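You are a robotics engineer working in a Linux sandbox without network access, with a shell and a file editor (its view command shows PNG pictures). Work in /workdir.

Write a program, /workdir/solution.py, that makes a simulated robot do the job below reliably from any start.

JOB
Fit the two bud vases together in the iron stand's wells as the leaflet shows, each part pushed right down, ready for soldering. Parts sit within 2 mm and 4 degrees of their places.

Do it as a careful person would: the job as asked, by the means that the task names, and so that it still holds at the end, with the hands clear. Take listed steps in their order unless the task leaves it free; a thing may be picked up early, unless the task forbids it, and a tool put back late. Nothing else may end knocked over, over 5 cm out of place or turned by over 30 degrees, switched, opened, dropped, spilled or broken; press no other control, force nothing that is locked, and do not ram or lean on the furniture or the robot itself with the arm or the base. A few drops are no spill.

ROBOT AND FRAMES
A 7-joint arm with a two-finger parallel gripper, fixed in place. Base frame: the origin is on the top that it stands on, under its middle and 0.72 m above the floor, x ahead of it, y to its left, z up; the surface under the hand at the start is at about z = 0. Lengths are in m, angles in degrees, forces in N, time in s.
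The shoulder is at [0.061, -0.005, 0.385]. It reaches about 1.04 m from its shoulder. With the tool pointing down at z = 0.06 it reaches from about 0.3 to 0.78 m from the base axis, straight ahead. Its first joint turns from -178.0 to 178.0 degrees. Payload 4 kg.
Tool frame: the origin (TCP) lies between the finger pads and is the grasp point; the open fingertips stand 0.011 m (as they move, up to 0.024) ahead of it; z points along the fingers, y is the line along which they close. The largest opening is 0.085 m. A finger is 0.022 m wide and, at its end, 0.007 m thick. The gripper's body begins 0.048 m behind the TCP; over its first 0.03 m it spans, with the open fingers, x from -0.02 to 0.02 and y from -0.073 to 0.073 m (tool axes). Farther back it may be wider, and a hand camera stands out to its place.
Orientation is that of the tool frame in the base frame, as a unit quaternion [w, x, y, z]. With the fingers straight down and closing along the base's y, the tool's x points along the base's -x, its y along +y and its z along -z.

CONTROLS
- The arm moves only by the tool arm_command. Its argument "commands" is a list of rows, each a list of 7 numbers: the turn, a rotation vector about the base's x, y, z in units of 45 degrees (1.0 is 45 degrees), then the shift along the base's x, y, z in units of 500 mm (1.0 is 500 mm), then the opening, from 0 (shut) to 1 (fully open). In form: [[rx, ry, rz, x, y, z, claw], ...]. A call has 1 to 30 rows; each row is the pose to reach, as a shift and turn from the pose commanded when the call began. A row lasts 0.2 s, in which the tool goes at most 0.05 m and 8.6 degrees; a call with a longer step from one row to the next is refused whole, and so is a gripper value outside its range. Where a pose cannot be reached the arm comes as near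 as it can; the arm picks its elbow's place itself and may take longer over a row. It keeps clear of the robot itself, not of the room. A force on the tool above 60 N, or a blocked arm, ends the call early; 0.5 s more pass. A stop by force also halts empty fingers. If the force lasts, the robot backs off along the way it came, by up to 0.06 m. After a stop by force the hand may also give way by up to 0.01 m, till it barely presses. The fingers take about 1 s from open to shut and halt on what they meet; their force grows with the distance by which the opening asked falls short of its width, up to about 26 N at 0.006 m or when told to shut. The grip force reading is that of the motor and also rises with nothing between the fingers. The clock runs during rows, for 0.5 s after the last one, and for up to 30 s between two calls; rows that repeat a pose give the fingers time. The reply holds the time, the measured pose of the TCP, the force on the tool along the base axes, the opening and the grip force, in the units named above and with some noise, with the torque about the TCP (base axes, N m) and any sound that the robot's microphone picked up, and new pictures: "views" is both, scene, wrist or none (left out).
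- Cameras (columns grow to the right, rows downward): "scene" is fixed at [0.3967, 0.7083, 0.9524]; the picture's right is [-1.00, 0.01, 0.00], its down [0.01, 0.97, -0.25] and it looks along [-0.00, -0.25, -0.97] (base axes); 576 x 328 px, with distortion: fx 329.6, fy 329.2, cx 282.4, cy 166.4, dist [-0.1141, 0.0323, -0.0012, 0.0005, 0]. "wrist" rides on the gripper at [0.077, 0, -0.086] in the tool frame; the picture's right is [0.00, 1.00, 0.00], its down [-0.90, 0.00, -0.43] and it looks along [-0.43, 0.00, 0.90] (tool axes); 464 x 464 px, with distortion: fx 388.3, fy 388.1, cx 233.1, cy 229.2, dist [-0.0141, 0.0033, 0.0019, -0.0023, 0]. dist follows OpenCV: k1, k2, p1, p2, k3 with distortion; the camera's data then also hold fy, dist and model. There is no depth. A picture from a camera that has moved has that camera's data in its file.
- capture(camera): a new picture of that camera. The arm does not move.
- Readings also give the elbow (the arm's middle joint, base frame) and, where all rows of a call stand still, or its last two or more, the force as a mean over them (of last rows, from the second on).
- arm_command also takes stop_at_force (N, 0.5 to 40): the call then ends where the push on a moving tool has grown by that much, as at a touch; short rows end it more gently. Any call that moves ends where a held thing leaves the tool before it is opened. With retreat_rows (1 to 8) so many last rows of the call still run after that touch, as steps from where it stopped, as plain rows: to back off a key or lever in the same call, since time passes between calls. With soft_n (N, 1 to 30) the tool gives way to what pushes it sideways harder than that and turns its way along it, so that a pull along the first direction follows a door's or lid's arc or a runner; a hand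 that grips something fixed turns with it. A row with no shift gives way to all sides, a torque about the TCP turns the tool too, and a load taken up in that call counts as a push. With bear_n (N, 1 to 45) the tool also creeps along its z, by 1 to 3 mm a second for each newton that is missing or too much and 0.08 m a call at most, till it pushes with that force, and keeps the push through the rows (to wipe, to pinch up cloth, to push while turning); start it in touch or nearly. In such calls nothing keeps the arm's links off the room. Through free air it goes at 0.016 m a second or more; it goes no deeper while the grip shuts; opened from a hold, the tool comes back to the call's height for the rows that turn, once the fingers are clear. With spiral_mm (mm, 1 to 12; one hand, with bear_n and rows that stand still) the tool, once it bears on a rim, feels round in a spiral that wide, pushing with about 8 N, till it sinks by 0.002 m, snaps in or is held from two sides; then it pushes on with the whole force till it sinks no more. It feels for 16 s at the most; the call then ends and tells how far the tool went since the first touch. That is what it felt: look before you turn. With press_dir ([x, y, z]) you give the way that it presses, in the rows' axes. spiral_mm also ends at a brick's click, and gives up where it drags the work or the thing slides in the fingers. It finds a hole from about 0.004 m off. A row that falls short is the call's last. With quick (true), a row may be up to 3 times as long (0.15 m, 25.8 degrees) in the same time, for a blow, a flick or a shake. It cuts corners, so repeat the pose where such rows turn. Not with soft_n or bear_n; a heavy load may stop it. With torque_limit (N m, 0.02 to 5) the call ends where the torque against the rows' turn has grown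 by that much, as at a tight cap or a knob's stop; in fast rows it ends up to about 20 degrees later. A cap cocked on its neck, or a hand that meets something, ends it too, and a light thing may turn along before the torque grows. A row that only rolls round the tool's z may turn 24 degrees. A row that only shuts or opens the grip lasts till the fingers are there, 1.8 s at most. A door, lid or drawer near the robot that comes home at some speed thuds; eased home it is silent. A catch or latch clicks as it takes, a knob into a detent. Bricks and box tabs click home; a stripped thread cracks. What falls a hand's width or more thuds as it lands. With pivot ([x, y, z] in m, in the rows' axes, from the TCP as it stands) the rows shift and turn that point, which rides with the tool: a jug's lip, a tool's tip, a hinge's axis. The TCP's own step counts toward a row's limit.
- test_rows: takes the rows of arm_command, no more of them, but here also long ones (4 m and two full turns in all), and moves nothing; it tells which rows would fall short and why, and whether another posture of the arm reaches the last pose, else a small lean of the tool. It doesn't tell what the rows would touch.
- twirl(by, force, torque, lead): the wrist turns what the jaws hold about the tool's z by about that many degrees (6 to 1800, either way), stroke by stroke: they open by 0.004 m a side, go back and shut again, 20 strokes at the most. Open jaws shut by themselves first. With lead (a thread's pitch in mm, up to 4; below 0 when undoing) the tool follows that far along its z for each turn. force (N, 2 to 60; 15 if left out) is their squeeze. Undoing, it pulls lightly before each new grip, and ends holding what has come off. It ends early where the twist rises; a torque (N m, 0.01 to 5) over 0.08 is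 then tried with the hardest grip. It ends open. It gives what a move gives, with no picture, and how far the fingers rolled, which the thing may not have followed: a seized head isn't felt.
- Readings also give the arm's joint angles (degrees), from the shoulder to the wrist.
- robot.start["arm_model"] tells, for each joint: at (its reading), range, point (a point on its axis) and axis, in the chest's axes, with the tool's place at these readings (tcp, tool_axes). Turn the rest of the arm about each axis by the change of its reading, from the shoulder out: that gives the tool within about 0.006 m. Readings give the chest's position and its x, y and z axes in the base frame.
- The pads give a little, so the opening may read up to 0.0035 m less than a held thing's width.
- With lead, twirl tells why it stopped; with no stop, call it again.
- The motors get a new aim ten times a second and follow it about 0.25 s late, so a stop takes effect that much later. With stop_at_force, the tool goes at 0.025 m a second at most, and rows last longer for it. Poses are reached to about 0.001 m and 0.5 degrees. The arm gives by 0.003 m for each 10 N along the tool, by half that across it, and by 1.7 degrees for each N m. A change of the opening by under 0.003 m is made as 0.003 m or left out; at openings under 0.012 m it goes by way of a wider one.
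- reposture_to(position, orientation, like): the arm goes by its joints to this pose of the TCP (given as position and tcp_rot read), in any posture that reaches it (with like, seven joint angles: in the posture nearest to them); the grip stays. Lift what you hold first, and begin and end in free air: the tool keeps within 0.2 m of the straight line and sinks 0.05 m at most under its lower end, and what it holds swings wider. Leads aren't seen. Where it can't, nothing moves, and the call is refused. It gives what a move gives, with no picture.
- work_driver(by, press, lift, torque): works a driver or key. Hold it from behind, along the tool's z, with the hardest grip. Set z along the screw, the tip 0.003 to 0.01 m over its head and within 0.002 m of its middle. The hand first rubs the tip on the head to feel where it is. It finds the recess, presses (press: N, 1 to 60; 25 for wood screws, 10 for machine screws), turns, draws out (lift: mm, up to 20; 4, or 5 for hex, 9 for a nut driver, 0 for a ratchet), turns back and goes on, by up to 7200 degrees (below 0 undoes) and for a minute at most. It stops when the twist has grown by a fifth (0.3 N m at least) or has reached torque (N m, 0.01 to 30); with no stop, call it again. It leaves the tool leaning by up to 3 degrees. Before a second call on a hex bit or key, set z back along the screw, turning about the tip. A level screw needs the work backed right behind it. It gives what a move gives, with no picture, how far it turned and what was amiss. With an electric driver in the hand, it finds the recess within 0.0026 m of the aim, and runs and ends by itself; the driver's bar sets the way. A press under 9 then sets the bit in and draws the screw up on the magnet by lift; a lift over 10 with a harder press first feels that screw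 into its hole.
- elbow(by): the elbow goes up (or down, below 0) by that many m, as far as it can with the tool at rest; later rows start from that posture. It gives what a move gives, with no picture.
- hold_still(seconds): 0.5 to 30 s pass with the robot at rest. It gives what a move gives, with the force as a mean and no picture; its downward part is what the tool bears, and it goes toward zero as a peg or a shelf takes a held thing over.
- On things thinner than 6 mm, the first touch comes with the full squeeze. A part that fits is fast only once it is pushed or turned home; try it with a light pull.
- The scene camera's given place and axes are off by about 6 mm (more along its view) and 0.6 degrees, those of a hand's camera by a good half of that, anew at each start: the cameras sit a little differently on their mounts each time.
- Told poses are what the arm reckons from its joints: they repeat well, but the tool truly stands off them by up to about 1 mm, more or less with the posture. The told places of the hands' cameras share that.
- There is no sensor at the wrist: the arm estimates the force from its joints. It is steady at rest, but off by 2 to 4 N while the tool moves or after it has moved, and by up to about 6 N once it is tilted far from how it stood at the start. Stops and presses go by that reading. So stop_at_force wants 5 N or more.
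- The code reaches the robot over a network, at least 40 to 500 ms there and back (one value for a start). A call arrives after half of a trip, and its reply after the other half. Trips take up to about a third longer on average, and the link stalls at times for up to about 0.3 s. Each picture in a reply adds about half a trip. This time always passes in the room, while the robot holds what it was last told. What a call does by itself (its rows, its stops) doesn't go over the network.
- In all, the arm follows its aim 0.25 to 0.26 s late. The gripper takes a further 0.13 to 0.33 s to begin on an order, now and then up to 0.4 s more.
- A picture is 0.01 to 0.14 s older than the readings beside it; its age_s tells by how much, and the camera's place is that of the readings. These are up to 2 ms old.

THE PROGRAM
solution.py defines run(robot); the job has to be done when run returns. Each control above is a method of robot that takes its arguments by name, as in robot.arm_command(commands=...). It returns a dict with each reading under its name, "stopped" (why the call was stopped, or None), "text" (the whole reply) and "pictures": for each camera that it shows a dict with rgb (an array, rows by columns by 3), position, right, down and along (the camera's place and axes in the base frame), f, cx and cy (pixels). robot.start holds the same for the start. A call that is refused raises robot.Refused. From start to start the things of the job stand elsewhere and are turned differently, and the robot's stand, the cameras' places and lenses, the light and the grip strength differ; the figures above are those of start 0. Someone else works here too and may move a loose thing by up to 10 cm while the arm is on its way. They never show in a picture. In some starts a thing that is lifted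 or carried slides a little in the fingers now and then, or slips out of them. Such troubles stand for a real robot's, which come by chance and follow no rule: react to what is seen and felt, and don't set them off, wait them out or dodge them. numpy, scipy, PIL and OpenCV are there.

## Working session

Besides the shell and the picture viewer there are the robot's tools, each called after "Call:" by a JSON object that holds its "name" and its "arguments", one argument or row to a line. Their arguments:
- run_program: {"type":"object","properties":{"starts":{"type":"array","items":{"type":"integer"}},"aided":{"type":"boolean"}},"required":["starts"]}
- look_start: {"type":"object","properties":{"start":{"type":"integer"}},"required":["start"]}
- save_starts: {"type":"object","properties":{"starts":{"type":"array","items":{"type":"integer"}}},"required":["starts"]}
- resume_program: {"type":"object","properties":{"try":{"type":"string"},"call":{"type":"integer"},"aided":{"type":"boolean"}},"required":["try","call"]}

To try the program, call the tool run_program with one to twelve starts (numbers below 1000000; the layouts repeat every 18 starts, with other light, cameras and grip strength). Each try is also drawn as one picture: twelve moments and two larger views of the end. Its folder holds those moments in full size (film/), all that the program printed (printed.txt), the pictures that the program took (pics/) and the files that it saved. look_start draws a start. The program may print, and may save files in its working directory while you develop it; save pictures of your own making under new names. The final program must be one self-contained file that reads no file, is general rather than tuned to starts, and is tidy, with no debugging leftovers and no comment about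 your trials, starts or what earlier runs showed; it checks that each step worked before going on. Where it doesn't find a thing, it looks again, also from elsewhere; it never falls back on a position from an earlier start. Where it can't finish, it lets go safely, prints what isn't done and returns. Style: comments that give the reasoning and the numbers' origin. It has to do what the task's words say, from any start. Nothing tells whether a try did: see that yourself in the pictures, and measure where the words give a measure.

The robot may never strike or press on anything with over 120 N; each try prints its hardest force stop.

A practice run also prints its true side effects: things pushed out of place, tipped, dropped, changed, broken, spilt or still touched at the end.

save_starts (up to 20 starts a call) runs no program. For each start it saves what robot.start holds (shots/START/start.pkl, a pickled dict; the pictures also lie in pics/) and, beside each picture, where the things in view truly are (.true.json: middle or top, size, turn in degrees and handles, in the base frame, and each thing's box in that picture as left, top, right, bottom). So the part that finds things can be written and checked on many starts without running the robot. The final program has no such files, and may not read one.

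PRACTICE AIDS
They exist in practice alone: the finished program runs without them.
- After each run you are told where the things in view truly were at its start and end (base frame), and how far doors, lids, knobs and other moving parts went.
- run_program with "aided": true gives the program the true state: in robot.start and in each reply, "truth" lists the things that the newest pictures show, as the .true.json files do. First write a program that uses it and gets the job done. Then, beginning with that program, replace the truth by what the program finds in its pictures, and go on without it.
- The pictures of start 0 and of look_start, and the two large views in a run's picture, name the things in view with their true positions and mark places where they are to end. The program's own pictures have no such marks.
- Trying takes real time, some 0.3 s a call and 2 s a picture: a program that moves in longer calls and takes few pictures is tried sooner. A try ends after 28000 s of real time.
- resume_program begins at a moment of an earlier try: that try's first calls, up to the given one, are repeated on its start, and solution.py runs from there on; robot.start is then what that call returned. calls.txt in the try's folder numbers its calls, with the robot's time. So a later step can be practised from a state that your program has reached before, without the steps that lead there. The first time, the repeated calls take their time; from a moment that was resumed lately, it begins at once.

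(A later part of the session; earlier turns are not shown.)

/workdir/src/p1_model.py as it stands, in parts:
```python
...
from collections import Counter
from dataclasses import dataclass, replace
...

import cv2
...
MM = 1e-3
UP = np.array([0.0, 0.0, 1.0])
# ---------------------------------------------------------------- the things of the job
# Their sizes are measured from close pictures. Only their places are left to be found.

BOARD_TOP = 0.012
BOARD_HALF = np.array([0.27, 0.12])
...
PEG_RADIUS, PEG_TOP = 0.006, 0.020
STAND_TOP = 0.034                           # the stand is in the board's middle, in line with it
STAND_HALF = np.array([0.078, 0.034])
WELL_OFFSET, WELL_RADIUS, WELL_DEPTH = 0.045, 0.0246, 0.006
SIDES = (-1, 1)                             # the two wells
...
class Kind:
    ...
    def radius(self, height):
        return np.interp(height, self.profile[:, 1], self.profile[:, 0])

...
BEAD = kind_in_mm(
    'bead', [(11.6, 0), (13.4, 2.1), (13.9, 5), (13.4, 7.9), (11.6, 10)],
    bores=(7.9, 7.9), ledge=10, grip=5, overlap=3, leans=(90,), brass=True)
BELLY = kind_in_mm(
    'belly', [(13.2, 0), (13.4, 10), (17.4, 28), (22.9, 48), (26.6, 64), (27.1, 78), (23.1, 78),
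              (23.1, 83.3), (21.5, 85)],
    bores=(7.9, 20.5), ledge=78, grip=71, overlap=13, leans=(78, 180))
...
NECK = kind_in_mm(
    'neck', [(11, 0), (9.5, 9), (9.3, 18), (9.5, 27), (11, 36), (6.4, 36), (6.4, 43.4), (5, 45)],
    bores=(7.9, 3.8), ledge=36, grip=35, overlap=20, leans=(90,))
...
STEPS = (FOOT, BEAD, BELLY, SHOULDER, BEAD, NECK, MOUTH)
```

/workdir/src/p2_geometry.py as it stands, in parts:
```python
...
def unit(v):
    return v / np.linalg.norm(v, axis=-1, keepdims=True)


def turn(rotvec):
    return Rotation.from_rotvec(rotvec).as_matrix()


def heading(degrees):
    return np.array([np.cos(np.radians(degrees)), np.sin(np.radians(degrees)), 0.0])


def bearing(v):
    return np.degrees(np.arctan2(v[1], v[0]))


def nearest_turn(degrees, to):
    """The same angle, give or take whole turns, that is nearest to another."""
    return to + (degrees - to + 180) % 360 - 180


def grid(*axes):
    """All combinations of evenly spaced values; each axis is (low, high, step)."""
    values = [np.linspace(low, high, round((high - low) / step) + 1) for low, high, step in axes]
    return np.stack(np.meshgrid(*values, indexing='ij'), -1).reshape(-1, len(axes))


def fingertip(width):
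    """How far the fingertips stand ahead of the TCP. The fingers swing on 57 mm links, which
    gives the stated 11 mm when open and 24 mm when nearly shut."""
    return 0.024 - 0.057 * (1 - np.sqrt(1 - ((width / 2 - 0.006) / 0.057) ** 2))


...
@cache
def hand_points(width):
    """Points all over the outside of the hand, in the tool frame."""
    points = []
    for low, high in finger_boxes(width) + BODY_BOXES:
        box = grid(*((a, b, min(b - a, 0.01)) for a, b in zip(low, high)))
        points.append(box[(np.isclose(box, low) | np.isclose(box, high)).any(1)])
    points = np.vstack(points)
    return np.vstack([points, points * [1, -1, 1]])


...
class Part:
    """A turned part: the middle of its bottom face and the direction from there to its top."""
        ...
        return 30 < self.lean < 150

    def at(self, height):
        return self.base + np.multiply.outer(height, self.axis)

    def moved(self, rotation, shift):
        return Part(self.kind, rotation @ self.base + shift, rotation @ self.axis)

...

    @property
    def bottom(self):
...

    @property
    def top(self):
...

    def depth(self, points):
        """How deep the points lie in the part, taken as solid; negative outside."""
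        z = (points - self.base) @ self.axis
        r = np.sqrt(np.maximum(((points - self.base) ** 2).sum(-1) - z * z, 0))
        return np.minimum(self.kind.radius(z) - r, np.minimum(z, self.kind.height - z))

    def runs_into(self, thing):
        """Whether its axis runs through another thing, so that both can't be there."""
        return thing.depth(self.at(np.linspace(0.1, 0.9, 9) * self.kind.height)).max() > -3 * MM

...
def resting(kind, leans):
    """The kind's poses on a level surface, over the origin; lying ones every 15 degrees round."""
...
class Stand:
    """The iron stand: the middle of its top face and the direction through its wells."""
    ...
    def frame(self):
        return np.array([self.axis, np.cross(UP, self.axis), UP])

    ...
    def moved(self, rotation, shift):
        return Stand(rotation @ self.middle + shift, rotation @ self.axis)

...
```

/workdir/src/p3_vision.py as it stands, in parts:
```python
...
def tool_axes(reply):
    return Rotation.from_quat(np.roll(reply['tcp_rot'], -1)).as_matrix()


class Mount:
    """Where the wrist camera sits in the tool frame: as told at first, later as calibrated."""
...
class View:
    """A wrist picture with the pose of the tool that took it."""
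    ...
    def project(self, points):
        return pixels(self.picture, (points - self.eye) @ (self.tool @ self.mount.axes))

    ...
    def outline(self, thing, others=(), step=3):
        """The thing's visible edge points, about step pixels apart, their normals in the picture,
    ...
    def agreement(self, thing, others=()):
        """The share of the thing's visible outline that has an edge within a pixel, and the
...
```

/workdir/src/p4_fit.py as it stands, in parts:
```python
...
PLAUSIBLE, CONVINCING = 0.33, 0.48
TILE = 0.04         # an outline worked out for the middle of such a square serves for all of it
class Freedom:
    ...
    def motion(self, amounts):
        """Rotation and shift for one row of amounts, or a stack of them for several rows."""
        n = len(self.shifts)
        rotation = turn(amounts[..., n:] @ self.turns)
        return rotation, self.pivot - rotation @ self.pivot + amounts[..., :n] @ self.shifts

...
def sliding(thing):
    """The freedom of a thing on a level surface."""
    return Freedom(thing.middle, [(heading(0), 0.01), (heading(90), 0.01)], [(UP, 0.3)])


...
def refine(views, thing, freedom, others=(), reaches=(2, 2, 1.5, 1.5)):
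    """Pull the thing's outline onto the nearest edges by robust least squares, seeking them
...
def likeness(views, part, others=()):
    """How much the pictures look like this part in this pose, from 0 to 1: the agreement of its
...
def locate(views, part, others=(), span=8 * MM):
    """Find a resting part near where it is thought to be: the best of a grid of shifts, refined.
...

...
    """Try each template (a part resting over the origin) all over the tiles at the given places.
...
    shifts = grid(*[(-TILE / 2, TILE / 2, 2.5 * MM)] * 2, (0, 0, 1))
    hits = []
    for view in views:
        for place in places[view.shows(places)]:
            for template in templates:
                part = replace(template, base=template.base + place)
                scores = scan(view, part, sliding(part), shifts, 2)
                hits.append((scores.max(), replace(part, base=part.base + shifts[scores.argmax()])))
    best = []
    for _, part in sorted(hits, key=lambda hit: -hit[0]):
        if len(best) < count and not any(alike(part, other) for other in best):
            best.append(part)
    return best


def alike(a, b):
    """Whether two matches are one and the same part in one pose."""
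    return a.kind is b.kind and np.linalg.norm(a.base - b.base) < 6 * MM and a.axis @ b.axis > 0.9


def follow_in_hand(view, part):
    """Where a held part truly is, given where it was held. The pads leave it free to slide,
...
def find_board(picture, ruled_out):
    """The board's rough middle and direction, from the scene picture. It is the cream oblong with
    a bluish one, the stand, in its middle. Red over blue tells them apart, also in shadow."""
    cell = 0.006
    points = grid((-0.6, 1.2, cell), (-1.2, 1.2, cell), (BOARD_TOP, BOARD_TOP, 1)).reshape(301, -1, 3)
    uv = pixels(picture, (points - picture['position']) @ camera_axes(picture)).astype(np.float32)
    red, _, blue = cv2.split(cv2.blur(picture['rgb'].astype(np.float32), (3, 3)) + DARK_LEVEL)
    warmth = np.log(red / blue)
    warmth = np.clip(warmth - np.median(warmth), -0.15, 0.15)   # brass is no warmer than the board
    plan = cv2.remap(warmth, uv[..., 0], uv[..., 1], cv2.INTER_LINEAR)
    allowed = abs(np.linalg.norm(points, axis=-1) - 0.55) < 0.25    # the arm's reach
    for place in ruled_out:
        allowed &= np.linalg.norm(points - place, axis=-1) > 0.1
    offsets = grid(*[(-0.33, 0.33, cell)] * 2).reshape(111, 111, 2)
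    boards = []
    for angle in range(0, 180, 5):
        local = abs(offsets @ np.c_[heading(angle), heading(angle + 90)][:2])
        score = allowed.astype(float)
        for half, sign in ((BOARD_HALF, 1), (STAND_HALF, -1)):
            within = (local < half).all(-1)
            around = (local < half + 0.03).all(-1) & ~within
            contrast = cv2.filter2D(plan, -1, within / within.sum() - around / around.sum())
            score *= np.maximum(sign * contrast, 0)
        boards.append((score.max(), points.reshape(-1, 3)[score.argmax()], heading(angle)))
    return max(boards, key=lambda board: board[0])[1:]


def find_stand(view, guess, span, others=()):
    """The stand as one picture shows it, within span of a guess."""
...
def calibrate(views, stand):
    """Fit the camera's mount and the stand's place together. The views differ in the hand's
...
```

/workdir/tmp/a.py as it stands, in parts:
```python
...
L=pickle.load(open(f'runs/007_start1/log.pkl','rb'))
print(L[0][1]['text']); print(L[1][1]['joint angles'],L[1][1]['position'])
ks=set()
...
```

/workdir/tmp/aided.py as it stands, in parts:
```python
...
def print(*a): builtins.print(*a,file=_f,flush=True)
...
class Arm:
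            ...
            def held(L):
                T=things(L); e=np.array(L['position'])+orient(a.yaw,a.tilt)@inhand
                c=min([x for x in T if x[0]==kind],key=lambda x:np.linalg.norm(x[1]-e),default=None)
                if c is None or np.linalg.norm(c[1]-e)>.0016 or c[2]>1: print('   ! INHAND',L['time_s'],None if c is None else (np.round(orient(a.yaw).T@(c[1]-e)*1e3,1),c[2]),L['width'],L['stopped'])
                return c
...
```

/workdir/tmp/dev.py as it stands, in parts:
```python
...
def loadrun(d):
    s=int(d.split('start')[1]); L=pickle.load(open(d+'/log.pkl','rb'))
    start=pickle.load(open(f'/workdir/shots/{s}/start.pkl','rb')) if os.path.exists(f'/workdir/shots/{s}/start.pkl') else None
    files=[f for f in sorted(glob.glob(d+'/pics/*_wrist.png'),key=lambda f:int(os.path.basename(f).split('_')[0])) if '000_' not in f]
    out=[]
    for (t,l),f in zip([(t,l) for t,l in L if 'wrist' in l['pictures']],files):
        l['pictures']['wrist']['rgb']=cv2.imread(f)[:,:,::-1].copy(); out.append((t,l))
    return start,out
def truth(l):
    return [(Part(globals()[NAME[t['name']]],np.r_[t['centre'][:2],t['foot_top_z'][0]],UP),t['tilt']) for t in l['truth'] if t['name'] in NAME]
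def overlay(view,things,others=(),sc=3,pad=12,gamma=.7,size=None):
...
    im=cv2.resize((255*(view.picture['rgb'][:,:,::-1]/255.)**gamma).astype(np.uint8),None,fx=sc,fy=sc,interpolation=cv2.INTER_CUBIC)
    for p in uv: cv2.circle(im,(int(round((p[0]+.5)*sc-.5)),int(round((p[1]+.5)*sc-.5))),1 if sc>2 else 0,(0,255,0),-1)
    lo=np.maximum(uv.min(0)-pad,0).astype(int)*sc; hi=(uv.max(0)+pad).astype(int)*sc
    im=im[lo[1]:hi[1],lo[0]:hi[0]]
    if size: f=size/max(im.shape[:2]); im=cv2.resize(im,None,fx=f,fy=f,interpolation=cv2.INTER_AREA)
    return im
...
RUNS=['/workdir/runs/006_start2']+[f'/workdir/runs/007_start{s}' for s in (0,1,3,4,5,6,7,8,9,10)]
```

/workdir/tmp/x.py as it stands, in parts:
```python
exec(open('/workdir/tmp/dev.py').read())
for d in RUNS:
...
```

```bash
cd /workdir; ls src; python3 - <<'E'
import re
p='/workdir/src/p2_geometry.py'; s=open(p).read()
if 'def slices' in s:
    a=s.index('    def slices(self):'); b=s.index('    def depth(self, points):\n        """How deep the points lie in the part')
    s=s[:a]+'''    @cached_property
    def rings(self):
        """Points round its cross-sections, a millimetre apart."""
        heights = np.linspace(0, self.kind.height, round(self.kind.height / MM) + 1)
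        level = unit(np.cross(UP, self.axis) + 1e-9 * heading(0))
        angles = np.radians(np.arange(0, 360, 15))[:, None]
        circle = np.cos(angles) * level + np.sin(angles) * np.cross(self.axis, level)
        return self.at(heights)[:, None] + self.kind.radius(heights)[:, None, None] * circle

    @property
    def bottom(self):
        return self.rings[..., 2].min()

    @property
    def top(self):
        return self.rings[..., 2].max()

'''+s[b:]
    s=s.replace('''def hand_points(width):
    """Points all over the outside of the hand, in the tool frame."""
''','''@cache
def hand_points(width):
    """Points all over the outside of the hand, in the tool frame."""
''').replace('min(b - a, 0.012)','min(b - a, 0.01)')
    open(p,'w').write(s)
p='/workdir/src/p1_model.py'; s=open(p).read()
if 'functools' not in s:
    s=s.replace('from dataclasses import dataclass, replace\n','from dataclasses import dataclass, replace\nfrom functools import cache, cached_property\n')
    open(p,'w').write(s)
E
python3 --version
cat > src/p5_arm.py <<'E'


# ---------------------------------------------------------------- the arm

FULL_OPENING = 0.085
PAD_HALF = 0.0115       # half the width of a finger pad


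class Setback(Exception):
    """A step has not worked. The robot has to look round again before it goes on."""


@dataclass(frozen=True, eq=False)
class Pose:
    """A pose of the tool. With no tilt or roll it points straight down, its camera toward the
    yaw. A positive tilt turns it about the fingers' closing line, lowering the camera."""
    place: np.ndarray
    yaw: float
    tilt: float = 0.0
    roll: float = 0.0

    @cached_property
    def axes(self):
        euler = Rotation.from_euler('ZXY', [self.yaw, self.roll, self.tilt], degrees=True)
        return euler.as_matrix() * [1, -1, -1]

    def shifted(self, by):
        return replace(self, place=self.place + by)

    def at_height(self, z):
        return replace(self, place=np.append(self.place[:2], z))

    def carry(self, points):
        """From the tool frame to the base frame."""
        return points @ self.axes.T + self.place

    def path(self, goal, step, turn_step):
        """Evenly spaced poses from here to the goal, at most so far and so many degrees apart."""
        here, there = (np.array([*p.place, p.yaw, p.tilt, p.roll]) for p in (self, goal))
        way = there - here
        count = 1 + int(max(np.linalg.norm(way[:3]) / step, np.linalg.norm(way[3:]) / turn_step))
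        return [Pose(x[:3], *x[3:]) for x in np.linspace(here, there, count + 1)[1:]]


def erecting(held, base, yaw):
    """The pose in which a held part (given in the tool frame) stands upright on the given base."""
    x, y, z = held.axis * [1, -1, -1]
    pose = Pose(base, yaw, -np.degrees(np.arctan2(x, z)), np.degrees(np.arcsin(y)))
    return pose.shifted(-pose.axes @ held.base)


class Arm:
    """Moves to poses in the base frame. Rows count from the pose last commanded, so it keeps that."""

    def __init__(self, robot):
        self.robot, self.reply, self.mount = robot, robot.start, Mount(robot.start)
        self.opening = FULL_OPENING
        # The last joint tells which way round the wrist is wound.
        self.pose = self.measured(bearing(self.reply['position']) + self.reply['joint angles'][6])

    def measured(self, near_yaw=None):
        euler = Rotation.from_matrix(tool_axes(self.reply) * [1, -1, -1])
        yaw, roll, tilt = euler.as_euler('ZXY', degrees=True)
        yaw = nearest_turn(yaw, self.pose.yaw if near_yaw is None else near_yaw)
        return Pose(np.array(self.reply['position']), yaw, tilt, roll)

    def rows(self, poses):
        turns = Rotation.from_matrix([pose.axes @ self.pose.axes.T for pose in poses])
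        shifts = np.array([pose.place for pose in poses]) - self.pose.place
        claw = np.full(len(poses), min(self.opening / FULL_OPENING, 1))
        return np.c_[turns.as_rotvec(degrees=True) / 45, shifts / 0.5, claw].tolist()

    def reaches(self, *goals):
        """Whether the arm can go through these poses in turn."""
        poses = [self.pose]
        for goal in goals:
            poses += poses[-1].path(goal, 0.2, 40)
        return 'would fall short' not in self.robot.test_rows(commands=self.rows(poses[1:]))['text']

    def run(self, poses, **options):
        """Go through the poses. Returns why the arm stopped early, or None."""
        for first in range(0, len(poses), 20):      # 20 rows turn by 140 degrees at most
            some = poses[first:first + 20]
            try:
                self.reply = self.robot.arm_command(commands=self.rows(some), **options)
            except self.robot.Refused as refusal:
                raise Setback(f'a move was refused: {refusal}') from refusal
            self.pose = some[-1]
            if self.reply['stopped']:               # it then goes on from where it is
                self.pose = self.measured()
                return self.reply['stopped']
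        return None

    def go(self, goal, step=0.035):
        """Move through free air."""
        stopped = self.run(self.pose.path(goal, step, 7))
        if stopped:
            raise Setback(f'the arm {stopped}')

    def feel(self, goal, force=8, step=5 * MM):
        """Move slowly until something is touched; tells whether it was. The force reading is
        up to 4 N off in motion."""
        return bool(self.run(self.pose.path(goal, step, 2), stop_at_force=force))

    def spiral(self, force):
        """Bear down and feel round for the way in. It finds holes up to 4 mm off."""
        self.run(4 * [self.pose], bear_n=force, spiral_mm=3, press_dir=[0, 0, -1])
        self.pose = self.measured()

    def set_fingers(self, opening):
        """Open or shut the fingers and wait for them; returns the width between them."""
        self.opening = opening
        self.run(3 * [self.pose])
        return self.reply['width']

    def look(self):
        """Take a wrist picture at rest. That is also the time to take up any drift between the
        pose kept here and the robot's; a large one means that a move fell short."""
        self.run([self.pose], views='wrist')
        drift = np.array(self.reply['position']) - self.pose.place
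        self.pose = self.pose.shifted(0.3 * drift) if abs(drift).max() < 4 * MM else self.measured()
        return View(self.reply, self.mount)
E
cat > src/p6_bench.py <<'E'


# ---------------------------------------------------------------- the bench, and room for the hand

YAWS = np.arange(-130, 131, 10)     # about the outward direction: what the wrist's range leaves
TALLEST = BOARD_TOP + BELLY.height  # no loose part stands higher, wherever it may have got to


class Bench:
    """What is known of the work place."""

    def __init__(self, stand):
        outward = nearest_turn(bearing(stand.axis) - 90, bearing(stand.middle))
        if abs(outward - bearing(stand.middle)) > 90:
            outward = nearest_turn(outward + 180, bearing(stand.middle))
        self.outward = outward                      # across the board, away from the robot
        self.middle = stand.middle * [1, 1, 0]
        self.frame = np.array([heading(outward + 90), heading(outward), UP])
        self.stand = Stand(stand.middle, self.frame[0])
        self.vases = {side: [] for side in SIDES}   # the parts in place, from the foot up
        self.loose = []
        self.refuted = []                           # matches that a closer look did not bear out

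    def to_base(self, local):
        """From board coordinates: along it, outward, and up from the table."""
        return self.middle + np.array(local) @ self.frame

    def to_board(self, points):
        return (points - self.middle) @ self.frame.T

    @property
    def built(self):
        return [part for side in SIDES for part in self.vases[side]]

    def others(self, part=None):
        return [other for other in self.built + self.loose if other is not part]

    def left_to_fit(self):
        return Counter(kind for side in SIDES for kind in STEPS[len(self.vases[side]):])

    def seat(self, side):
        """Where the base of that vase's next part belongs."""
        height = sum(part.kind.ledge for part in self.vases[side]) - WELL_DEPTH
        return self.stand.well(side) + height * UP

    def summit(self, side):
        """The highest point of that vase so far."""
        return max([STAND_TOP] + [part.top for part in self.vases[side]])

    def level(self, place):
        """The height of the surface at a place."""
        if self.stand.depth(np.append(place[:2], BOARD_TOP)) > 0:
            return STAND_TOP
        return BOARD_TOP if (abs(self.to_board(place)[:2]) < BOARD_HALF).all() else 0.0

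    def tiles(self, half):
        """Places on the surfaces, all over an oblong with the given half sides."""
        places = self.to_base(grid(*((-h, h, TILE) for h in half), (0, 0, 1)))
        return np.array([place + self.level(place) * UP for place in places])


class Relief:
    """A height map of the bench in 1 mm cells, grown by ever wider margins. The hand comes down
    on things from above, so whatever clears the map also has a clear way there."""
    HALF = np.array([500, 350])
    MARGINS = np.arange(2, 13, 2)

    def __init__(self, bench, without=None):
        self.bench = bench
        corners = np.array([[1, 1], [1, -1], [-1, -1], [-1, 1]])
        faces = [bench.to_base(np.c_[corners * BOARD_HALF, np.full(4, BOARD_TOP)]),
                 bench.stand.middle + (corners * STAND_HALF) @ bench.stand.frame[:2]]
        faces += [bench.to_base(np.c_[corners * PEG_RADIUS + [side * u, v], np.full(4, PEG_TOP)])
                  for u, v in PEGS for side in SIDES]
        faces += [ring for part in bench.others(without) for ring in part.rings]
        heights = np.zeros(2 * self.HALF[::-1] + 1, np.float32)
        for face in sorted(faces, key=lambda face: face[:, 2].max()):
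            cv2.fillConvexPoly(heights, self.cells(face), face[:, 2].max())
        along, outward = (np.arange(-h, h + 1, dtype=np.float32) * MM for h in self.HALF)
        # The leaflet leans back from 15 mm or more behind the board, and is 0.27 high.
        heights = np.maximum(heights, np.clip((-0.135 - outward) / 0.45, 0, 0.27)[:, None])
        disc = cv2.getStructuringElement(cv2.MORPH_ELLIPSE, (5, 5))
        layers = []
        for margin in self.MARGINS:
            # Heights are known far better than places, so they need little margin.
            heights = cv2.dilate(heights, disc) + 0.3 * MM
            if margin == 6:     # the dish and brush may be beyond the board's ends: rather keep off
                heights = np.where(abs(along) > 0.30, np.maximum(heights, 0.08), heights)
            layers.append(heights)
        self.layers = np.array(layers)

    def cells(self, points):
        cells = np.round(self.bench.to_board(points)[:, :2] / MM) + self.HALF
        return np.clip(cells, 0, 2 * self.HALF).astype(np.int32)

    def under(self, points):
        u, v = self.cells(points).T
        return self.layers[:, v, u]

    def crowding(self, points):
        """The cost of being there: nothing with 12 mm of room, 5 with 6 mm, endless under 2 mm."""
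        room = self.MARGINS[(points[:, 2] > self.under(points)).all(1)]
        return 60 / room.max() - 5 if len(room) else np.inf

    def clear_height(self, poses, points):
        """The height of the TCP at which the tool-frame points pass well over everything."""
        carried = (pose.at_height(0).carry(points) for pose in poses)
        return max((np.maximum(self.under(p)[-1], TALLEST) - p[:, 2]).max() for p in carried) + 0.015


def tilt_cost(tilt):
    """A tilted hand sees less, feels less exactly and reaches less far."""
    return abs(tilt) / 10 + (tilt / 20) ** 2


def cheapest_first(options):
    return [option for cost, option in sorted(options, key=lambda o: o[0]) if cost < np.inf]


@dataclass(frozen=True)
class Grip:
    """A way to take a part. The fingers always close across its axis, at some height on it."""
    height: float
    yaw: float
    tilt: float
    opening: float

    def overlap(self, part):
        """How far the fingertips may go past the axis: on a standing part, as low as they do with
        an upright hand; on a fallen one, until a pad's corner is 2.5 mm over the surface."""
        depth, most = part.kind.overlap, part.kind.overlap
        if part.lean > 30:
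            depth, most = part.at(self.height)[2] - part.bottom - 2.5 * MM, 11 * MM
        tilt = np.radians(self.tilt)
        return min(most, (depth - PAD_HALF * abs(np.sin(tilt))) / np.cos(tilt))

    def pose(self, part):
        yaw = self.yaw
        if part.lying:                              # along its axis, one way or the other
            yaw = nearest_turn(2 * bearing(part.axis), 2 * yaw) / 2
        pose = Pose(part.at(self.height), yaw, self.tilt)
        ahead = self.overlap(part) - fingertip(2 * part.kind.radius(self.height))
        return pose.shifted(ahead * pose.axes[:, 2])


def open_hand(opening, width):
    """The open hand, as far forward as its fingertips come when they close on that width."""
    return hand_points(opening) + [0, 0, fingertip(width) - fingertip(opening)]


def grips(bench, part):
    """The ways to take a part, best first: with room round the hand, and with little tilt, both
    now and once the part is held upright. A fallen part may also be taken near its bottom, but
    then it can only be turned and set down again."""
    relief, kind, options = Relief(bench), part.kind, []
    yaws = bench.outward + YAWS
    if part.lying:
        yaws = [nearest_turn(bearing(part.axis) + flip, bench.outward) for flip in (0, 180)]
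    for height in (kind.grip,) if part.lean < 30 else (kind.grip, 7 * MM):
        width = 2 * kind.radius(height)
        for opening, yaw, tilt in product((width + 0.018, width + 0.011), yaws, range(-60, 31, 10)):
            grip = Grip(height, yaw, tilt, opening)
            if grip.overlap(part) < MM:
                continue
            pose = grip.pose(part)
            upright = erecting(part.moved(pose.axes.T, 0), part.base, yaw)
            # Dark parts show best with the pale board behind them.
            behind = abs(bench.to_board(part.base - 0.07 * heading(yaw))[:2]) - BOARD_HALF
            options.append((relief.crowding(pose.carry(open_hand(opening, width)))
                            + tilt_cost(tilt) + tilt_cost(upright.tilt)
                            + 3 * MM / grip.overlap(part) + 20 * (height != kind.grip)
                            + 40 * max(*behind, 0) + abs(yaw - bench.outward) / 100, grip))
    return cheapest_first(options)


def seatings(bench, held, side):
    """The ways to put the held part on a vase and let go, best first, as (pose, opening). The
    fingers had best close across the stand, with the camera looking away from the other vase."""
    relief, width, options = Relief(bench), held.kind.width, []
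    for opening, yaw in product((width + 0.018, width + 0.011), YAWS):
        pose = erecting(held, bench.seat(side), bench.outward + yaw)
        options.append((relief.crowding(pose.carry(hand_points(width)))
                        + relief.crowding(pose.carry(hand_points(opening)))
                        + abs(yaw + 90 * side) / 30, (pose, opening)))
    return cheapest_first(options)


def lay_downs(bench, held, hand, near):
    """The poses in which to set the held part down on a free spot of the board, best first: as
    nearly upright as the hand can turn it, and not far away."""
    relief, outside, options = Relief(bench), held.rings[::4].reshape(-1, 3), []
    spots = [spot for spot in bench.tiles(BOARD_HALF - 0.04) if spot[2] == BOARD_TOP]
    for yaw in bench.outward + YAWS[1::3]:
        upright = erecting(held, np.zeros(3), yaw)
        for tilt in np.unique(np.clip(upright.tilt, np.arange(-60, 1, 10), np.arange(60, -1, -10))):
            pose = replace(upright, tilt=tilt)
            points = pose.carry(np.vstack([outside, hand]))
            middle, lowest = pose.carry(held.middle), points[:, 2].min()
            fall = pose.carry(outside)[:, 2].min() - lowest     # where the hand is the lower
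            for spot in spots:
                shift = spot - np.append(middle[:2], lowest)
                options.append((relief.crowding(points + shift + 3 * MM * UP) + 500 * fall
                                + abs(tilt - upright.tilt) / 2 + abs(yaw - bench.outward) / 100
                                + 10 * np.linalg.norm((spot - near)[:2]), pose.shifted(shift)))
    return cheapest_first(options)
E
cat > src/p7_job.py <<'E'


# ---------------------------------------------------------------- the job

SURVEY_HEIGHT = 0.30    # the fingers then pass over finished vases and the leaflet
SEATED = 4 * MM         # a part that has caught on a rim stays 6 mm or more above its seat
PATIENCE = 6            # setbacks in a row before giving up


class Fitter:
    def __init__(self, robot):
        self.robot, self.arm = robot, Arm(robot)
        self.bench = None
        self.held = None            # the part in the fingers, in the tool frame
        self.surveyed = False       # whether nothing has been handled since the last survey
        self.suspect = None         # the vase whose top part may not be where it should

    # ------------------------------------------------ getting about

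    def body(self, opening):
        """The hand and what it holds, as points in the tool frame."""
        if self.held:
            return np.vstack([hand_points(self.held.kind.width), self.held.rings[::4].reshape(-1, 3)])
        return np.vstack([hand_points(opening), hand_points(self.arm.opening)])

    def travel(self, goal, opening=FULL_OPENING):
        """Go straight up, across above everything, and down toward the goal as far as the air
        is free. An empty hand takes the given opening on the way."""
        arm, relief, body = self.arm, Relief(self.bench), self.body(opening)
        height = relief.clear_height([arm.pose] + arm.pose.path(goal, 0.01, 7), body)
        if arm.pose.place[2] < height - 5 * MM:
            arm.go(arm.pose.at_height(height), step=0.025)
        if not self.held:
            arm.opening = opening
        arm.go(goal.at_height(max(goal.place[2], height)))
        height = max(goal.place[2], relief.clear_height([goal], body))
        if arm.pose.place[2] > height + MM:
            arm.go(goal.at_height(height))

    def first_in_reach(self, options, pose_of):
        """The first option whose pose the arm can come down to, or None."""
        for option in options[:30]:
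            pose = pose_of(option)
            if self.arm.reaches(pose.shifted(0.1 * UP), pose):
                return option
        return None

    def look_at(self, place, turn_by, height):
        """A picture of a place with the open hand out of the way, from a side given by the turn."""
        yaw = self.bench.outward + turn_by
        self.travel(Pose(place + 0.1 * max(height - 0.2, 0) / 0.25 * heading(yaw), yaw).at_height(height))
        return self.arm.look()

    # ------------------------------------------------ finding things

    def find_bench(self):
        """Find the stand roughly in the scene picture, then exactly with the wrist camera."""
        picture, ruled_out = self.robot.start['pictures']['scene'], []
        for _ in range(4):
            middle, direction = find_board(picture, ruled_out)
            self.bench = Bench(Stand(np.append(middle[:2], STAND_TOP), direction))
            view = self.look_at(middle, 0, SURVEY_HEIGHT + 0.03)
            stand = find_stand(view, self.bench.stand, 0.06)
            if view.agreement(stand)[0] > PLAUSIBLE:
                self.bench = Bench(stand)
                views = [view] + [self.look_at(stand.middle, by, 0.17) for by in (-90, 0, 90)]
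                stand = calibrate(views, self.bench.stand)
                if np.mean([view.agreement(stand)[0] for view in views]) > PLAUSIBLE:
                    self.bench = Bench(stand)
                    return
            ruled_out.append(middle)
            picture = self.robot.capture(camera='scene')['pictures']['scene']
        self.bench = None
        raise Setback('the stand was not found')

    def survey(self):
        """Find all the loose parts: from above the board first, and as long as any is missing,
        from other sides and over the table round it."""
        bench, views = self.bench, []
        rounds = ([(-0.16, 0, 0), (0, 0, 0), (0.16, 0, 0)],         # along, outward, turn
                  [(0.17, 0, 70), (0.03, 0, -70), (-0.03, 0, 70), (-0.17, 0, -70)],
                  [(-0.28, 0.06, -30), (-0.1, 0.13, 0), (0.1, 0.13, 0), (0.28, 0.06, 30)])
        for stations in rounds:
            new = [self.look_at(bench.to_base([u, v, 0]), by, SURVEY_HEIGHT) for u, v, by in stations]
            if not views:
                self.check_stand(new)
            views += new
            if take_stock(bench, views, new):
                break
        self.surveyed = True

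    def check_stand(self, views):
        """If the stand has been moved, find it again; the vases go with it."""
        bench, old, view = self.bench, self.bench.stand, views[1]
        found = find_stand(view, old, 0.12)
        if view.agreement(found)[0] > view.agreement(old)[0] + 0.15:
            bench.stand = new = refine(views, found, sliding(found))
            rotation = new.frame.T @ old.frame
            for vase in bench.vases.values():
                vase[:] = [part.moved(rotation, new.middle - rotation @ old.middle) for part in vase]

    def confirm(self, part):
        """Look at a loose part and bring its pose up to date."""
        bench, view = self.bench, self.arm.look()
        others = bench.others(part)
        seen = locate([view], part, others)
        if likeness([view], seen, others) < PLAUSIBLE:
            bench.refuted.append(part)
            raise Setback(f'a {part.kind.name} is not where it was')
        bench.loose[bench.loose.index(part)] = seen
        return seen, view

    def check_neighbours(self, view, part):
        """A part that has gone from its place may now be in the hand's way."""
        for other in self.bench.loose:
            rest = self.bench.others(other)
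            if other is not part and view.agreement(other, rest)[1] > 0.8:
                if likeness([view], locate([view], other, rest, 4 * MM), rest) < PLAUSIBLE - 0.05:
                    raise Setback(f'a {other.kind.name} has been moved')

    def inspect(self, side):
        """See that a vase's top part is in its place, if need be from several sides. If it is
        not, it counts as a loose part again."""
        vase, well = self.bench.vases[side], self.bench.stand.well(side)
        others = self.bench.others(vase[-1])
        for turn_by in (-90 * side, 0, 90 * side):
            self.travel(Pose(well, self.bench.outward + turn_by).at_height(vase[-1].top + 0.07))
            view = self.arm.look()
            seen = locate([view], vase[-1], others, 3 * MM)
            if likeness([view], seen, others) > PLAUSIBLE \
                    and np.linalg.norm((seen.base - well)[:2]) < 3.5 * MM:
                vase[-1] = replace(seen, base=(seen.base + vase[-1].base) / 2)
                return
        self.bench.loose.append(vase.pop())
        raise Setback(f'a {seen.kind.name} is not in its place')

    # ------------------------------------------------ handling parts

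    def plan_grip(self, part):
        return self.first_in_reach(grips(self.bench, part), lambda grip: grip.pose(part))

    def pick(self, kind):
        """Take a loose part of that kind; the one nearest the stand, while the vases are low."""
        arm, bench = self.arm, self.bench
        parts = [part for part in bench.loose if part.kind is kind]
        for part in sorted(parts, key=lambda part: np.linalg.norm(part.middle - bench.middle)):
            grip = self.plan_grip(part)
            if grip:
                break
        else:
            raise Setback(f'no {kind.name} was found that the hand can get at')

        self.travel(Pose(part.middle, grip.yaw).at_height(part.top + 0.09), grip.opening)
        part, view = self.confirm(part)
        if not self.surveyed:
            self.check_neighbours(view, part)
        self.surveyed = False
        grip = self.plan_grip(part) or grip
        self.travel(grip.pose(part), grip.opening)
        arm.go(grip.pose(part).shifted(0.045 * UP), step=0.02)
        part, _ = self.confirm(part)
        if arm.feel(grip.pose(part).shifted(0.03 * UP)) or arm.feel(grip.pose(part)):
            raise Setback(f'the hand met something on its way down to a {kind.name}')
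        part, _ = self.confirm(part)
        arm.feel(grip.pose(part))

        # The pads give by up to 3.5 mm.
        if abs(arm.set_fingers(0) - 2 * kind.radius(grip.height) + MM) > 4 * MM:
            arm.set_fingers(grip.opening)
            raise Setback(f'the fingers did not close on a {kind.name}')
        bench.loose.remove(part)
        view = arm.look()
        self.hold(view, locate([view], part, bench.others(), 3 * MM))
        arm.go(arm.pose.shifted(0.02 * UP), step=0.01)
        return grip

    def hold(self, view, part):
        self.held = part.moved(view.tool.T, -view.tool.T @ view.tcp)

    def holding(self):
        return self.held is not None and self.arm.reply['width'] > 6 * MM

    def follow(self):
        """See how the part sits in the fingers now; returns it in the base frame, and the view."""
        view = self.arm.look()
        if not self.holding():
            raise Setback(f'a {self.held.kind.name} slipped out of the fingers')
        part = follow_in_hand(view, self.held.moved(view.tool, view.tcp))
        self.hold(view, part)
        return part, view

    def bring(self, side):
        """Bring the held part upright over a vase, a little aside so that the camera sees past it.
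        Returns the yaw and the opening to fit it with, and where to aim its base."""
        for _ in range(3):
            seating = self.first_in_reach(seatings(self.bench, self.held, side), lambda s: s[0])
            if not seating:
                raise Setback(f'a {self.held.kind.name} cannot be fitted as it is held')
            pose, opening = seating
            rise = self.bench.summit(side) + 0.06 - self.bench.seat(side)[2]
            self.travel(pose.shifted(rise * UP - 0.035 * heading(pose.yaw)))
            part, view = self.follow()
            if part.lean < 10:
                return pose.yaw, opening, self.aim(view, part, side)
        raise Setback(f'a {part.kind.name} swings in the fingers')

    def aim(self, view, part, side):
        """Each joint has about a millimetre of play, which would add up if each part were centred
        on the last. So aim at the well's axis, as far as the play on the joint below allows."""
        bench, seat = self.bench, self.bench.seat(side)
        spigots = [below for below in bench.vases[side] if below.kind is not BEAD]
        thing = spigots[-1] if spigots else bench.stand
        others = bench.others(thing) + [part]
        seen = refine([view], thing, sliding(thing), others, (4, 3, 2, 1.5))
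        agreed, in_sight = view.agreement(seen, others)
        if in_sight < 0.3:
            seen = thing
        elif agreed < PLAUSIBLE - 0.05:
            self.suspect = side
            raise Setback('the vase is not as it was left')
        joint = (seen.base + thing.base) / 2 if spigots else (seen.well(side) + seat) / 2
        off = (joint - seat) * [1, 1, 0]
        return seat + off * (1 - 0.8 * MM / max(np.linalg.norm(off), 0.8 * MM))

    def fit(self, side):
        """Put the held part on a vase, push it right down and let go."""
        arm, kind = self.arm, self.held.kind
        yaw, opening, seat = self.bring(side)
        hover = np.append(seat[:2], self.bench.summit(side) + 0.015)
        arm.go(erecting(self.held, hover, yaw).at_height(arm.pose.place[2]))

        def gap():
            return arm.measured().carry(self.held.base)[2] - seat[2]

        for force in (10, 14, 18):
            for _ in range(3):
                arm.feel(erecting(self.held, hover, yaw))
                part, _ = self.follow()
                if part.lean < 2.5 and np.linalg.norm(part.base - hover) < 4 * MM:
                    break
            lined_up = arm.pose.shifted(hover - part.base)
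            arm.feel(lined_up.shifted(-0.011 * UP))
            arm.feel(lined_up.shifted(seat - hover - 5 * MM * UP), force=6, step=1.5 * MM)
            if gap() > SEATED:
                arm.spiral(force)
            if gap() < SEATED:
                # The arm is a spring of 2 N a millimetre: this pushes with 8 N more, then eases.
                touching = arm.pose
                arm.run(touching.path(touching.shifted(-4 * MM * UP), 2 * MM, 7))
                arm.run(arm.pose.path(touching, 2 * MM, 7))
                part, _ = self.follow()             # in case only the fingers went down
                if abs(part.base[2] - seat[2]) < SEATED:
                    self.let_go(opening)
                    self.bench.vases[side].append(Part(kind, seat, UP))
                    self.inspect(side)
                    return
        self.suspect = side
        raise Setback(f'a {kind.name} would not go down')

    def let_go(self, opening):
        self.held = None
        if self.arm.set_fingers(opening) < opening - 4 * MM:
            self.arm.set_fingers(opening)
        self.arm.go(self.arm.pose.shifted(0.04 * UP), step=0.015)

    def set_down(self):
        """Put the held part down on the board, to be taken afresh."""
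        arm = self.arm
        opening = min(arm.reply['width'] + 0.015, FULL_OPENING)
        hand = open_hand(opening, arm.reply['width'])
        pose = self.first_in_reach(lay_downs(self.bench, self.held, hand, arm.pose.place), lambda p: p)
        if not pose:
            raise Setback('there is no free spot to put a part down')
        self.travel(pose)
        arm.feel(pose.shifted(-3 * MM * UP), force=6, step=3 * MM)
        self.let_go(opening)

    def free_hand(self):
        if self.holding():
            self.set_down()
        self.held = None

    # ------------------------------------------------ the whole

    def recover(self):
        """Free the hand and find out how things stand."""
        self.free_hand()
        if not self.bench:
            self.find_bench()
        self.survey()
        side, self.suspect = self.suspect, None
        if side and self.bench.vases[side]:
            self.inspect(side)

    def build(self):
        """Work through the leaflet's steps. After a setback, look round and go on from there."""
        setbacks, settled = Counter(), False
        while True:
            try:
                if not settled:
                    self.recover()
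                    settled = True
                vases = self.bench.vases
                side = min(SIDES, key=lambda side: len(vases[side]))
                if len(vases[side]) == len(STEPS):
                    for side in SIDES:
                        self.inspect(side)
                    return
                grip = self.pick(STEPS[len(vases[side])])
                if grip.height != self.held.kind.grip:
                    raise Setback(f'a {self.held.kind.name} has to be stood up first')
                self.fit(side)
            except Setback as setback:
                print(f'Setback: {setback}.')
                settled, progress = False, len(self.bench.built) if self.bench else 0
                setbacks[progress] += 1
                if setbacks[progress] > PATIENCE:
                    return

    def finish(self):
        """Take the empty hand clear, and tell what is not done."""
        if not self.bench:
            print('Not done: the stand was not found, and no part was touched.')
            return
        try:
            self.free_hand()
            self.travel(Pose(self.bench.to_base([0, 0.1, SURVEY_HEIGHT + 0.03]), self.bench.outward))
        except Setback as setback:
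            print(f'The hand could not be taken clear: {setback}.')
        left = ', '.join(f'{n} x {kind.name}' for kind, n in self.bench.left_to_fit().items())
        print(f'Not done: still to be fitted are {left}.' if left else 'Both vases are fitted.')


def take_stock(bench, views, new_views):
    """Bring the list of loose parts up to date from these views; tells whether all are found.
    Known parts are looked for where they were, missing ones standing on the board, and then in
    any pose anywhere near."""
    wanted, built, scores = bench.left_to_fit(), bench.built, {}

    def weigh(parts):
        for part in parts:
            if not any(part.runs_into(thing) for thing in [bench.stand] + built) or part.bottom > 0.025:
                doubt = sum(alike(part, refuted) for refuted in bench.refuted)
                scores[part] = likeness(views, part, built) - 0.05 * doubt
        bench.loose = []
        # The top of a neck looks like any other spigot, so the other kinds choose first.
        for part in sorted(scores, key=lambda part: 0.2 * (part.kind is NECK) - scores[part]):
            if (scores[part] > PLAUSIBLE
                    and sum(other.kind is part.kind for other in bench.loose) < wanted[part.kind]
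                    and not any(part.runs_into(other) for other in bench.loose)):
                bench.loose.append(part)
        return wanted - Counter(part.kind for part in bench.loose if scores[part] > CONVINCING)

    missing = weigh([locate(views, part, built) for part in bench.loose])
    for half, fallen in ((BOARD_HALF - TILE / 4, False), (BOARD_HALF + 0.12, True)):
        for kind in missing:
            templates = resting(kind, (0, *kind.leans) if fallen else (0,))
            hits = search(new_views, templates, bench.tiles(half), wanted[kind] + 6)
            missing = weigh([locate(views, part, built) for part in hits])
    return not missing


def run(robot):
    fitter = Fitter(robot)
    fitter.build()
    fitter.finish()
E
python3 - <<'E'
p='/workdir/src/p4_fit.py'; s=open(p).read()
s=s.replace('''def search(views, templates, places, others, count):
    """Try each template (a part resting over the origin) all over the tiles at the given places.
    Returns so many of the best distinct matches, each located in all the views."""''','''def search(views, templates, places, count):
    """Try each template (a part resting over the origin) all over the tiles at the given places.
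    Returns so many of the best distinct matches."""''').replace("    return [locate(views, part, others) for part in best]\n","    return best\n")
open(p,'w').write(s)
p='/workdir/src/p1_model.py'; s=open(p).read()
if 'itertools' not in s:
    s=s.replace('from functools import cache, cached_property\n','from functools import cache, cached_property\nfrom itertools import product\n')
    open(p,'w').write(s)
p='/workdir/tmp/dev.py'; s=open(p).read()
s=s.replace("def overlay(view,things,others=(),sc=3,pad=12,gamma=.7,size=None):\n    P,n,_=view.outline(things,others,step=2); uv=view.project(P)","def overlay(view,things,others=(),sc=3,pad=12,gamma=.7,size=None):\n    P=np.vstack([view.outline(t,others,step=2)[0] for t in things]); uv=view.project(P)\n    if not len(uv): uv=np.zeros((1,2))")
open(p,'w').write(s)
E
cat > tmp/u1.py <<'E'
exec(open('/workdir/tmp/dev.py').read())
cal={}
for d in RUNS[int(sys.argv[1]):int(sys.argv[2])]:
    start,L=loadrun(d); m=Mount(start); V=[View(l,m) for t,l in L[:6]]; t0=time.time()
    mid,dirn=find_board(start['pictures']['scene'],[])
    b=Bench(Stand(np.append(mid[:2],STAND_TOP),dirn)); st=find_stand(V[0],b.stand,.06); a0=V[0].agreement(st)
    st=calibrate([V[0]]+V[3:],Bench(st).stand); b=Bench(st)
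    T=[t for t in L[0][1]['truth'] if 'stand' in t['name']][0]
    print(d[-8:],'out %.1f'%b.outward,np.round(a0,2),(st.middle[:2]-T['centre'][:2])*1e3,np.round([v.agreement(st)[0] for v in V],2),'%.1fs'%(time.time()-t0)); t0=time.time()
    ok=take_stock(b,V[:3],V[:3]); TT=truth(start)
    out=[]
    for p in b.loose:
        q=min((q for q,_ in TT),key=lambda q:np.linalg.norm(q.base-p.base))
        out.append('%s%s %.2f %.1f'%(p.kind.name[:3],'' if q.kind is p.kind and p.lean<1 else '!!!'+q.kind.name,likeness(V[:3],p),np.linalg.norm(q.base-p.base)*1e3))
    print('  ',ok,len(b.loose),' | '.join(out),'%.1fs'%(time.time()-t0)); t0=time.time()
    cal[d]=(m,b)
    r=Relief(b); print('   relief %.2f'%(time.time()-t0),r.layers.dtype); t0=time.time()
    g=grips(b,b.loose[0]); print('   grips %.2f'%(time.time()-t0),len(g),g[0])
E
python3 tmp/u1.py 0 3
```

```text
p1_model.py
p2_geometry.py
p3_vision.py
p4_fit.py
Python 3.13.15
6_start2 out -1.2 [0.83 1.  ] [-0.285 -0.303] [0.83 0.24 0.34 0.78 0.81 0.83] 1.4sTraceback (most recent call last):
  File "/workdir/tmp/u1.py", line 10, in <module>
    ok=take_stock(b,V[:3],V[:3]); TT=truth(start)
                                     ~~~~~^^^^^^^
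  File "<string>", line 15, in truth
KeyError: 'truth'
```

```bash
cd /workdir; ls src; sed -i 's/TT=truth(start)/TT=[x for t,l in L[:3] for x in truth(l)]/' tmp/u1.py; (python3 tmp/u1.py 0 6 > tmp/o1.txt 2>&1 &) ; python3 tmp/u1.py 6 11 > tmp/o2.txt 2>&1; sleep 20; cat tmp/o1.txt tmp/o2.txt
```

```text
p1_model.py
p2_geometry.py
p3_vision.py
p4_fit.py
p5_arm.py
p6_bench.py
p7_job.py
6_start2 out -1.2 [0.83 1.  ] [-0.285 -0.303] [0.83 0.24 0.34 0.78 0.81 0.83] 2.2s
   False 14 mou 0.77 2.3 | bea 0.70 2.0 | bel 0.65 3.3 | bea 0.64 2.6 | foo 0.63 2.2 | sho 0.63 2.7 | bea 0.62 3.6 | bel 0.62 4.4 | foo 0.53 1.9 | sho 0.50 3.2 | mou!!!foot 0.49 170.4 | bea 0.47 3.5 | nec 0.61 4.7 | nec 0.59 3.0 59.9s
   relief 0.03 float32
   grips 0.26 522 Grip(height=np.float64(0.0267), yaw=np.float64(-1.1587905450811888), tilt=0, opening=np.float64(0.062200000000000005))
7_start0 out 44.4 [0.62 1.  ] [-0.555  0.003] [0.77 0.26 0.48 0.67 0.72 0.69] 2.0s
   False 14 mou 0.72 1.7 | mou 0.71 0.9 | bea 0.68 1.0 | bea 0.65 0.3 | foo 0.56 1.1 | bel 0.55 0.9 | bea 0.54 0.6 | bea 0.51 1.9 | sho 0.50 1.7 | bel 0.48 2.3 | sho 0.48 1.1 | foo 0.48 1.1 | nec 0.52 2.0 | nec 0.50 0.3 127.9s
   relief 0.02 float32
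   grips 0.31 466 Grip(height=np.float64(0.0267), yaw=np.float64(44.436724789595075), tilt=0, opening=np.float64(0.062200000000000005))
7_start1 out 45.0 [0.72 1.  ] [-0.138 -0.161] [0.8  0.76 0.88 0.76 0.79 0.81] 2.4s
   True 14 bea 0.84 0.3 | mou 0.80 0.3 | mou 0.79 0.6 | foo 0.77 0.2 | bea 0.77 0.9 | sho 0.73 0.2 | foo 0.72 0.5 | bea 0.70 1.0 | bea 0.70 1.1 | sho 0.68 0.3 | bel 0.67 0.3 | bel 0.65 1.1 | nec 0.74 0.5 | nec 0.70 0.8 6.8s
   relief 0.02 float32
   grips 0.09 48 Grip(height=np.float64(0.005), yaw=np.float64(84.97788248448046), tilt=0, opening=np.float64(0.0458))
7_start3 out 44.8 [0.77 1.  ] [-0.651  0.467] [0.79 0.73 0.79 0.77 0.81 0.82] 1.5s
   True 14 mou 0.80 0.8 | bea 0.78 0.4 | foo 0.77 0.5 | bea 0.77 0.7 | bea 0.76 0.2 | bea 0.75 0.6 | foo 0.71 0.5 | sho 0.70 1.3 | sho 0.68 0.9 | bel 0.68 0.9 | bel 0.65 1.0 | nec 0.72 1.3 | nec 0.71 1.7 | mou!!!shoulder 0.49 128.9 29.9s
   relief 0.02 float32
   grips 0.48 424 Grip(height=np.float64(0.0267), yaw=np.float64(-5.230371558829546), tilt=0, opening=np.float64(0.062200000000000005))
7_start4 out 45.4 [0.78 1.  ] [-0.259  0.403] [0.78 0.39 0.73 0.64 0.75 0.74] 1.7s
   False 14 mou 0.77 0.9 | mou 0.74 1.7 | bea 0.64 0.7 | foo 0.59 1.2 | bea 0.59 1.1 | bea 0.59 0.5 | bea 0.57 1.1 | sho 0.57 1.3 | foo 0.51 1.7 | sho 0.48 0.2 | bel 0.47 2.9 | nec 0.65 1.6 | bel 0.43 2.0 | nec 0.56 1.3 85.7s
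   relief 0.02 float32
   grips 0.49 278 Grip(height=np.float64(0.0267), yaw=np.float64(-24.55090511592698), tilt=0, opening=np.float64(0.062200000000000005))
7_start5 out 0.1 [0.78 1.  ] [-1.357  0.512] [0.8  0.69 0.77 0.62 0.73 0.74] 1.4s
   True 14 mou 0.78 2.0 | bea 0.74 1.8 | mou 0.72 1.7 | bea 0.66 1.6 | bea 0.64 1.7 | foo 0.64 1.8 | bea 0.61 1.7 | sho 0.58 2.0 | foo 0.58 1.4 | bel 0.56 1.2 | bel 0.56 1.2 | sho 0.55 1.5 | nec 0.65 2.1 | nec 0.61 1.3 7.8s
   relief 0.04 float32
   grips 0.31 182 Grip(height=np.float64(0.0267), yaw=np.float64(50.13792648468515), tilt=0, opening=np.float64(0.062200000000000005))
7_start6 out 45.7 [0.58 1.  ] [-0.583  0.462] [0.79 0.36 0.4  0.71 0.74 0.78] 2.2s
   True 14 mou 0.82 1.9 | foo 0.76 2.2 | bea 0.73 12.1 | bea 0.72 1.9 | bea 0.71 1.6 | sho 0.66 2.1 | bea 0.63 0.9 | mou 0.58 1.8 | sho 0.58 1.2 | bel 0.57 1.7 | foo 0.56 2.0 | bel 0.56 3.4 | nec 0.65 2.3 | nec 0.61 1.8 27.3s
   relief 0.03 float32
   grips 0.30 480 Grip(height=np.float64(0.0267), yaw=np.float64(-24.25265509383226), tilt=0, opening=np.float64(0.062200000000000005))
7_start7 out 44.1 [0.74 1.  ] [0.174 0.336] [0.75 0.25 0.36 0.71 0.77 0.76] 1.5s
   False 14 mou 0.78 1.6 | bea 0.62 1.2 | bea 0.61 1.3 | bea 0.60 0.8 | sho 0.59 2.1 | bea 0.58 3.3 | sho 0.56 2.2 | foo 0.56 2.6 | foo 0.56 2.0 | bel 0.55 2.4 | bel 0.54 2.8 | mou!!!mouth 0.43 169.2 | nec 0.63 2.1 | nec 0.54 2.1 34.1s
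   relief 0.02 float32
   grips 0.26 491 Grip(height=np.float64(0.0267), yaw=np.float64(44.115154739569476), tilt=0, opening=np.float64(0.062200000000000005))
7_start8 out 43.4 [0.54 1.  ] [-0.993 -0.21 ] [0.77 0.22 0.32 0.69 0.74 0.74] 1.6s
   False 13 sho 0.70 2.9 | mou 0.61 4.3 | bea 0.51 2.6 | bel 0.51 4.7 | bea 0.51 1.8 | bea 0.50 3.8 | foo 0.50 5.2 | sho 0.48 5.1 | bel 0.46 2.2 | mou 0.44 4.1 | foo 0.38 1.5 | nec 0.55 4.1 | nec 0.45 3.1 158.6s
   relief 0.02 float32
   grips 0.16 352 Grip(height=np.float64(0.04), yaw=np.float64(103.4313097937582), tilt=0, opening=np.float64(0.0308))
7_start9 out 0.4 [0.85 1.  ] [0.015 0.075] [0.87 0.78 0.87 0.78 0.8  0.82] 1.2s
   True 14 bea 0.85 0.7 | mou 0.84 1.4 | bea 0.83 0.8 | foo 0.82 0.7 | bea 0.78 1.0 | mou 0.77 1.3 | foo 0.75 0.7 | bel 0.75 1.4 | sho 0.74 1.2 | sho 0.68 0.9 | bea 0.66 3.9 | bel 0.65 1.4 | nec 0.80 0.5 | nec 0.76 1.1 6.7s
   relief 0.02 float32
   grips 0.09 62 Grip(height=np.float64(0.005), yaw=np.float64(-49.61711527570412), tilt=0, opening=np.float64(0.0458))
_start10 out -0.8 [0.78 1.  ] [0.086 0.337] [0.79 0.21 0.22 0.6  0.72 0.69] 1.9s
   False 14 bea 0.62 2.0 | sho 0.56 1.6 | bea 0.56 1.0 | bea 0.56 3.0 | foo 0.56 1.6 | bea 0.50 1.5 | mou 0.50 1.1 | foo 0.49 2.4 | bel 0.49 1.5 | sho 0.46 2.5 | bel 0.43 14.3 | mou!!!shoulder 0.37 188.5 | nec 0.57 2.5 | nec 0.45 2.2 136.9s
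   relief 0.02 float32
   grips 0.09 85 Grip(height=np.float64(0.005), yaw=np.float64(49.22489257009235), tilt=0, opening=np.float64(0.0458))
```

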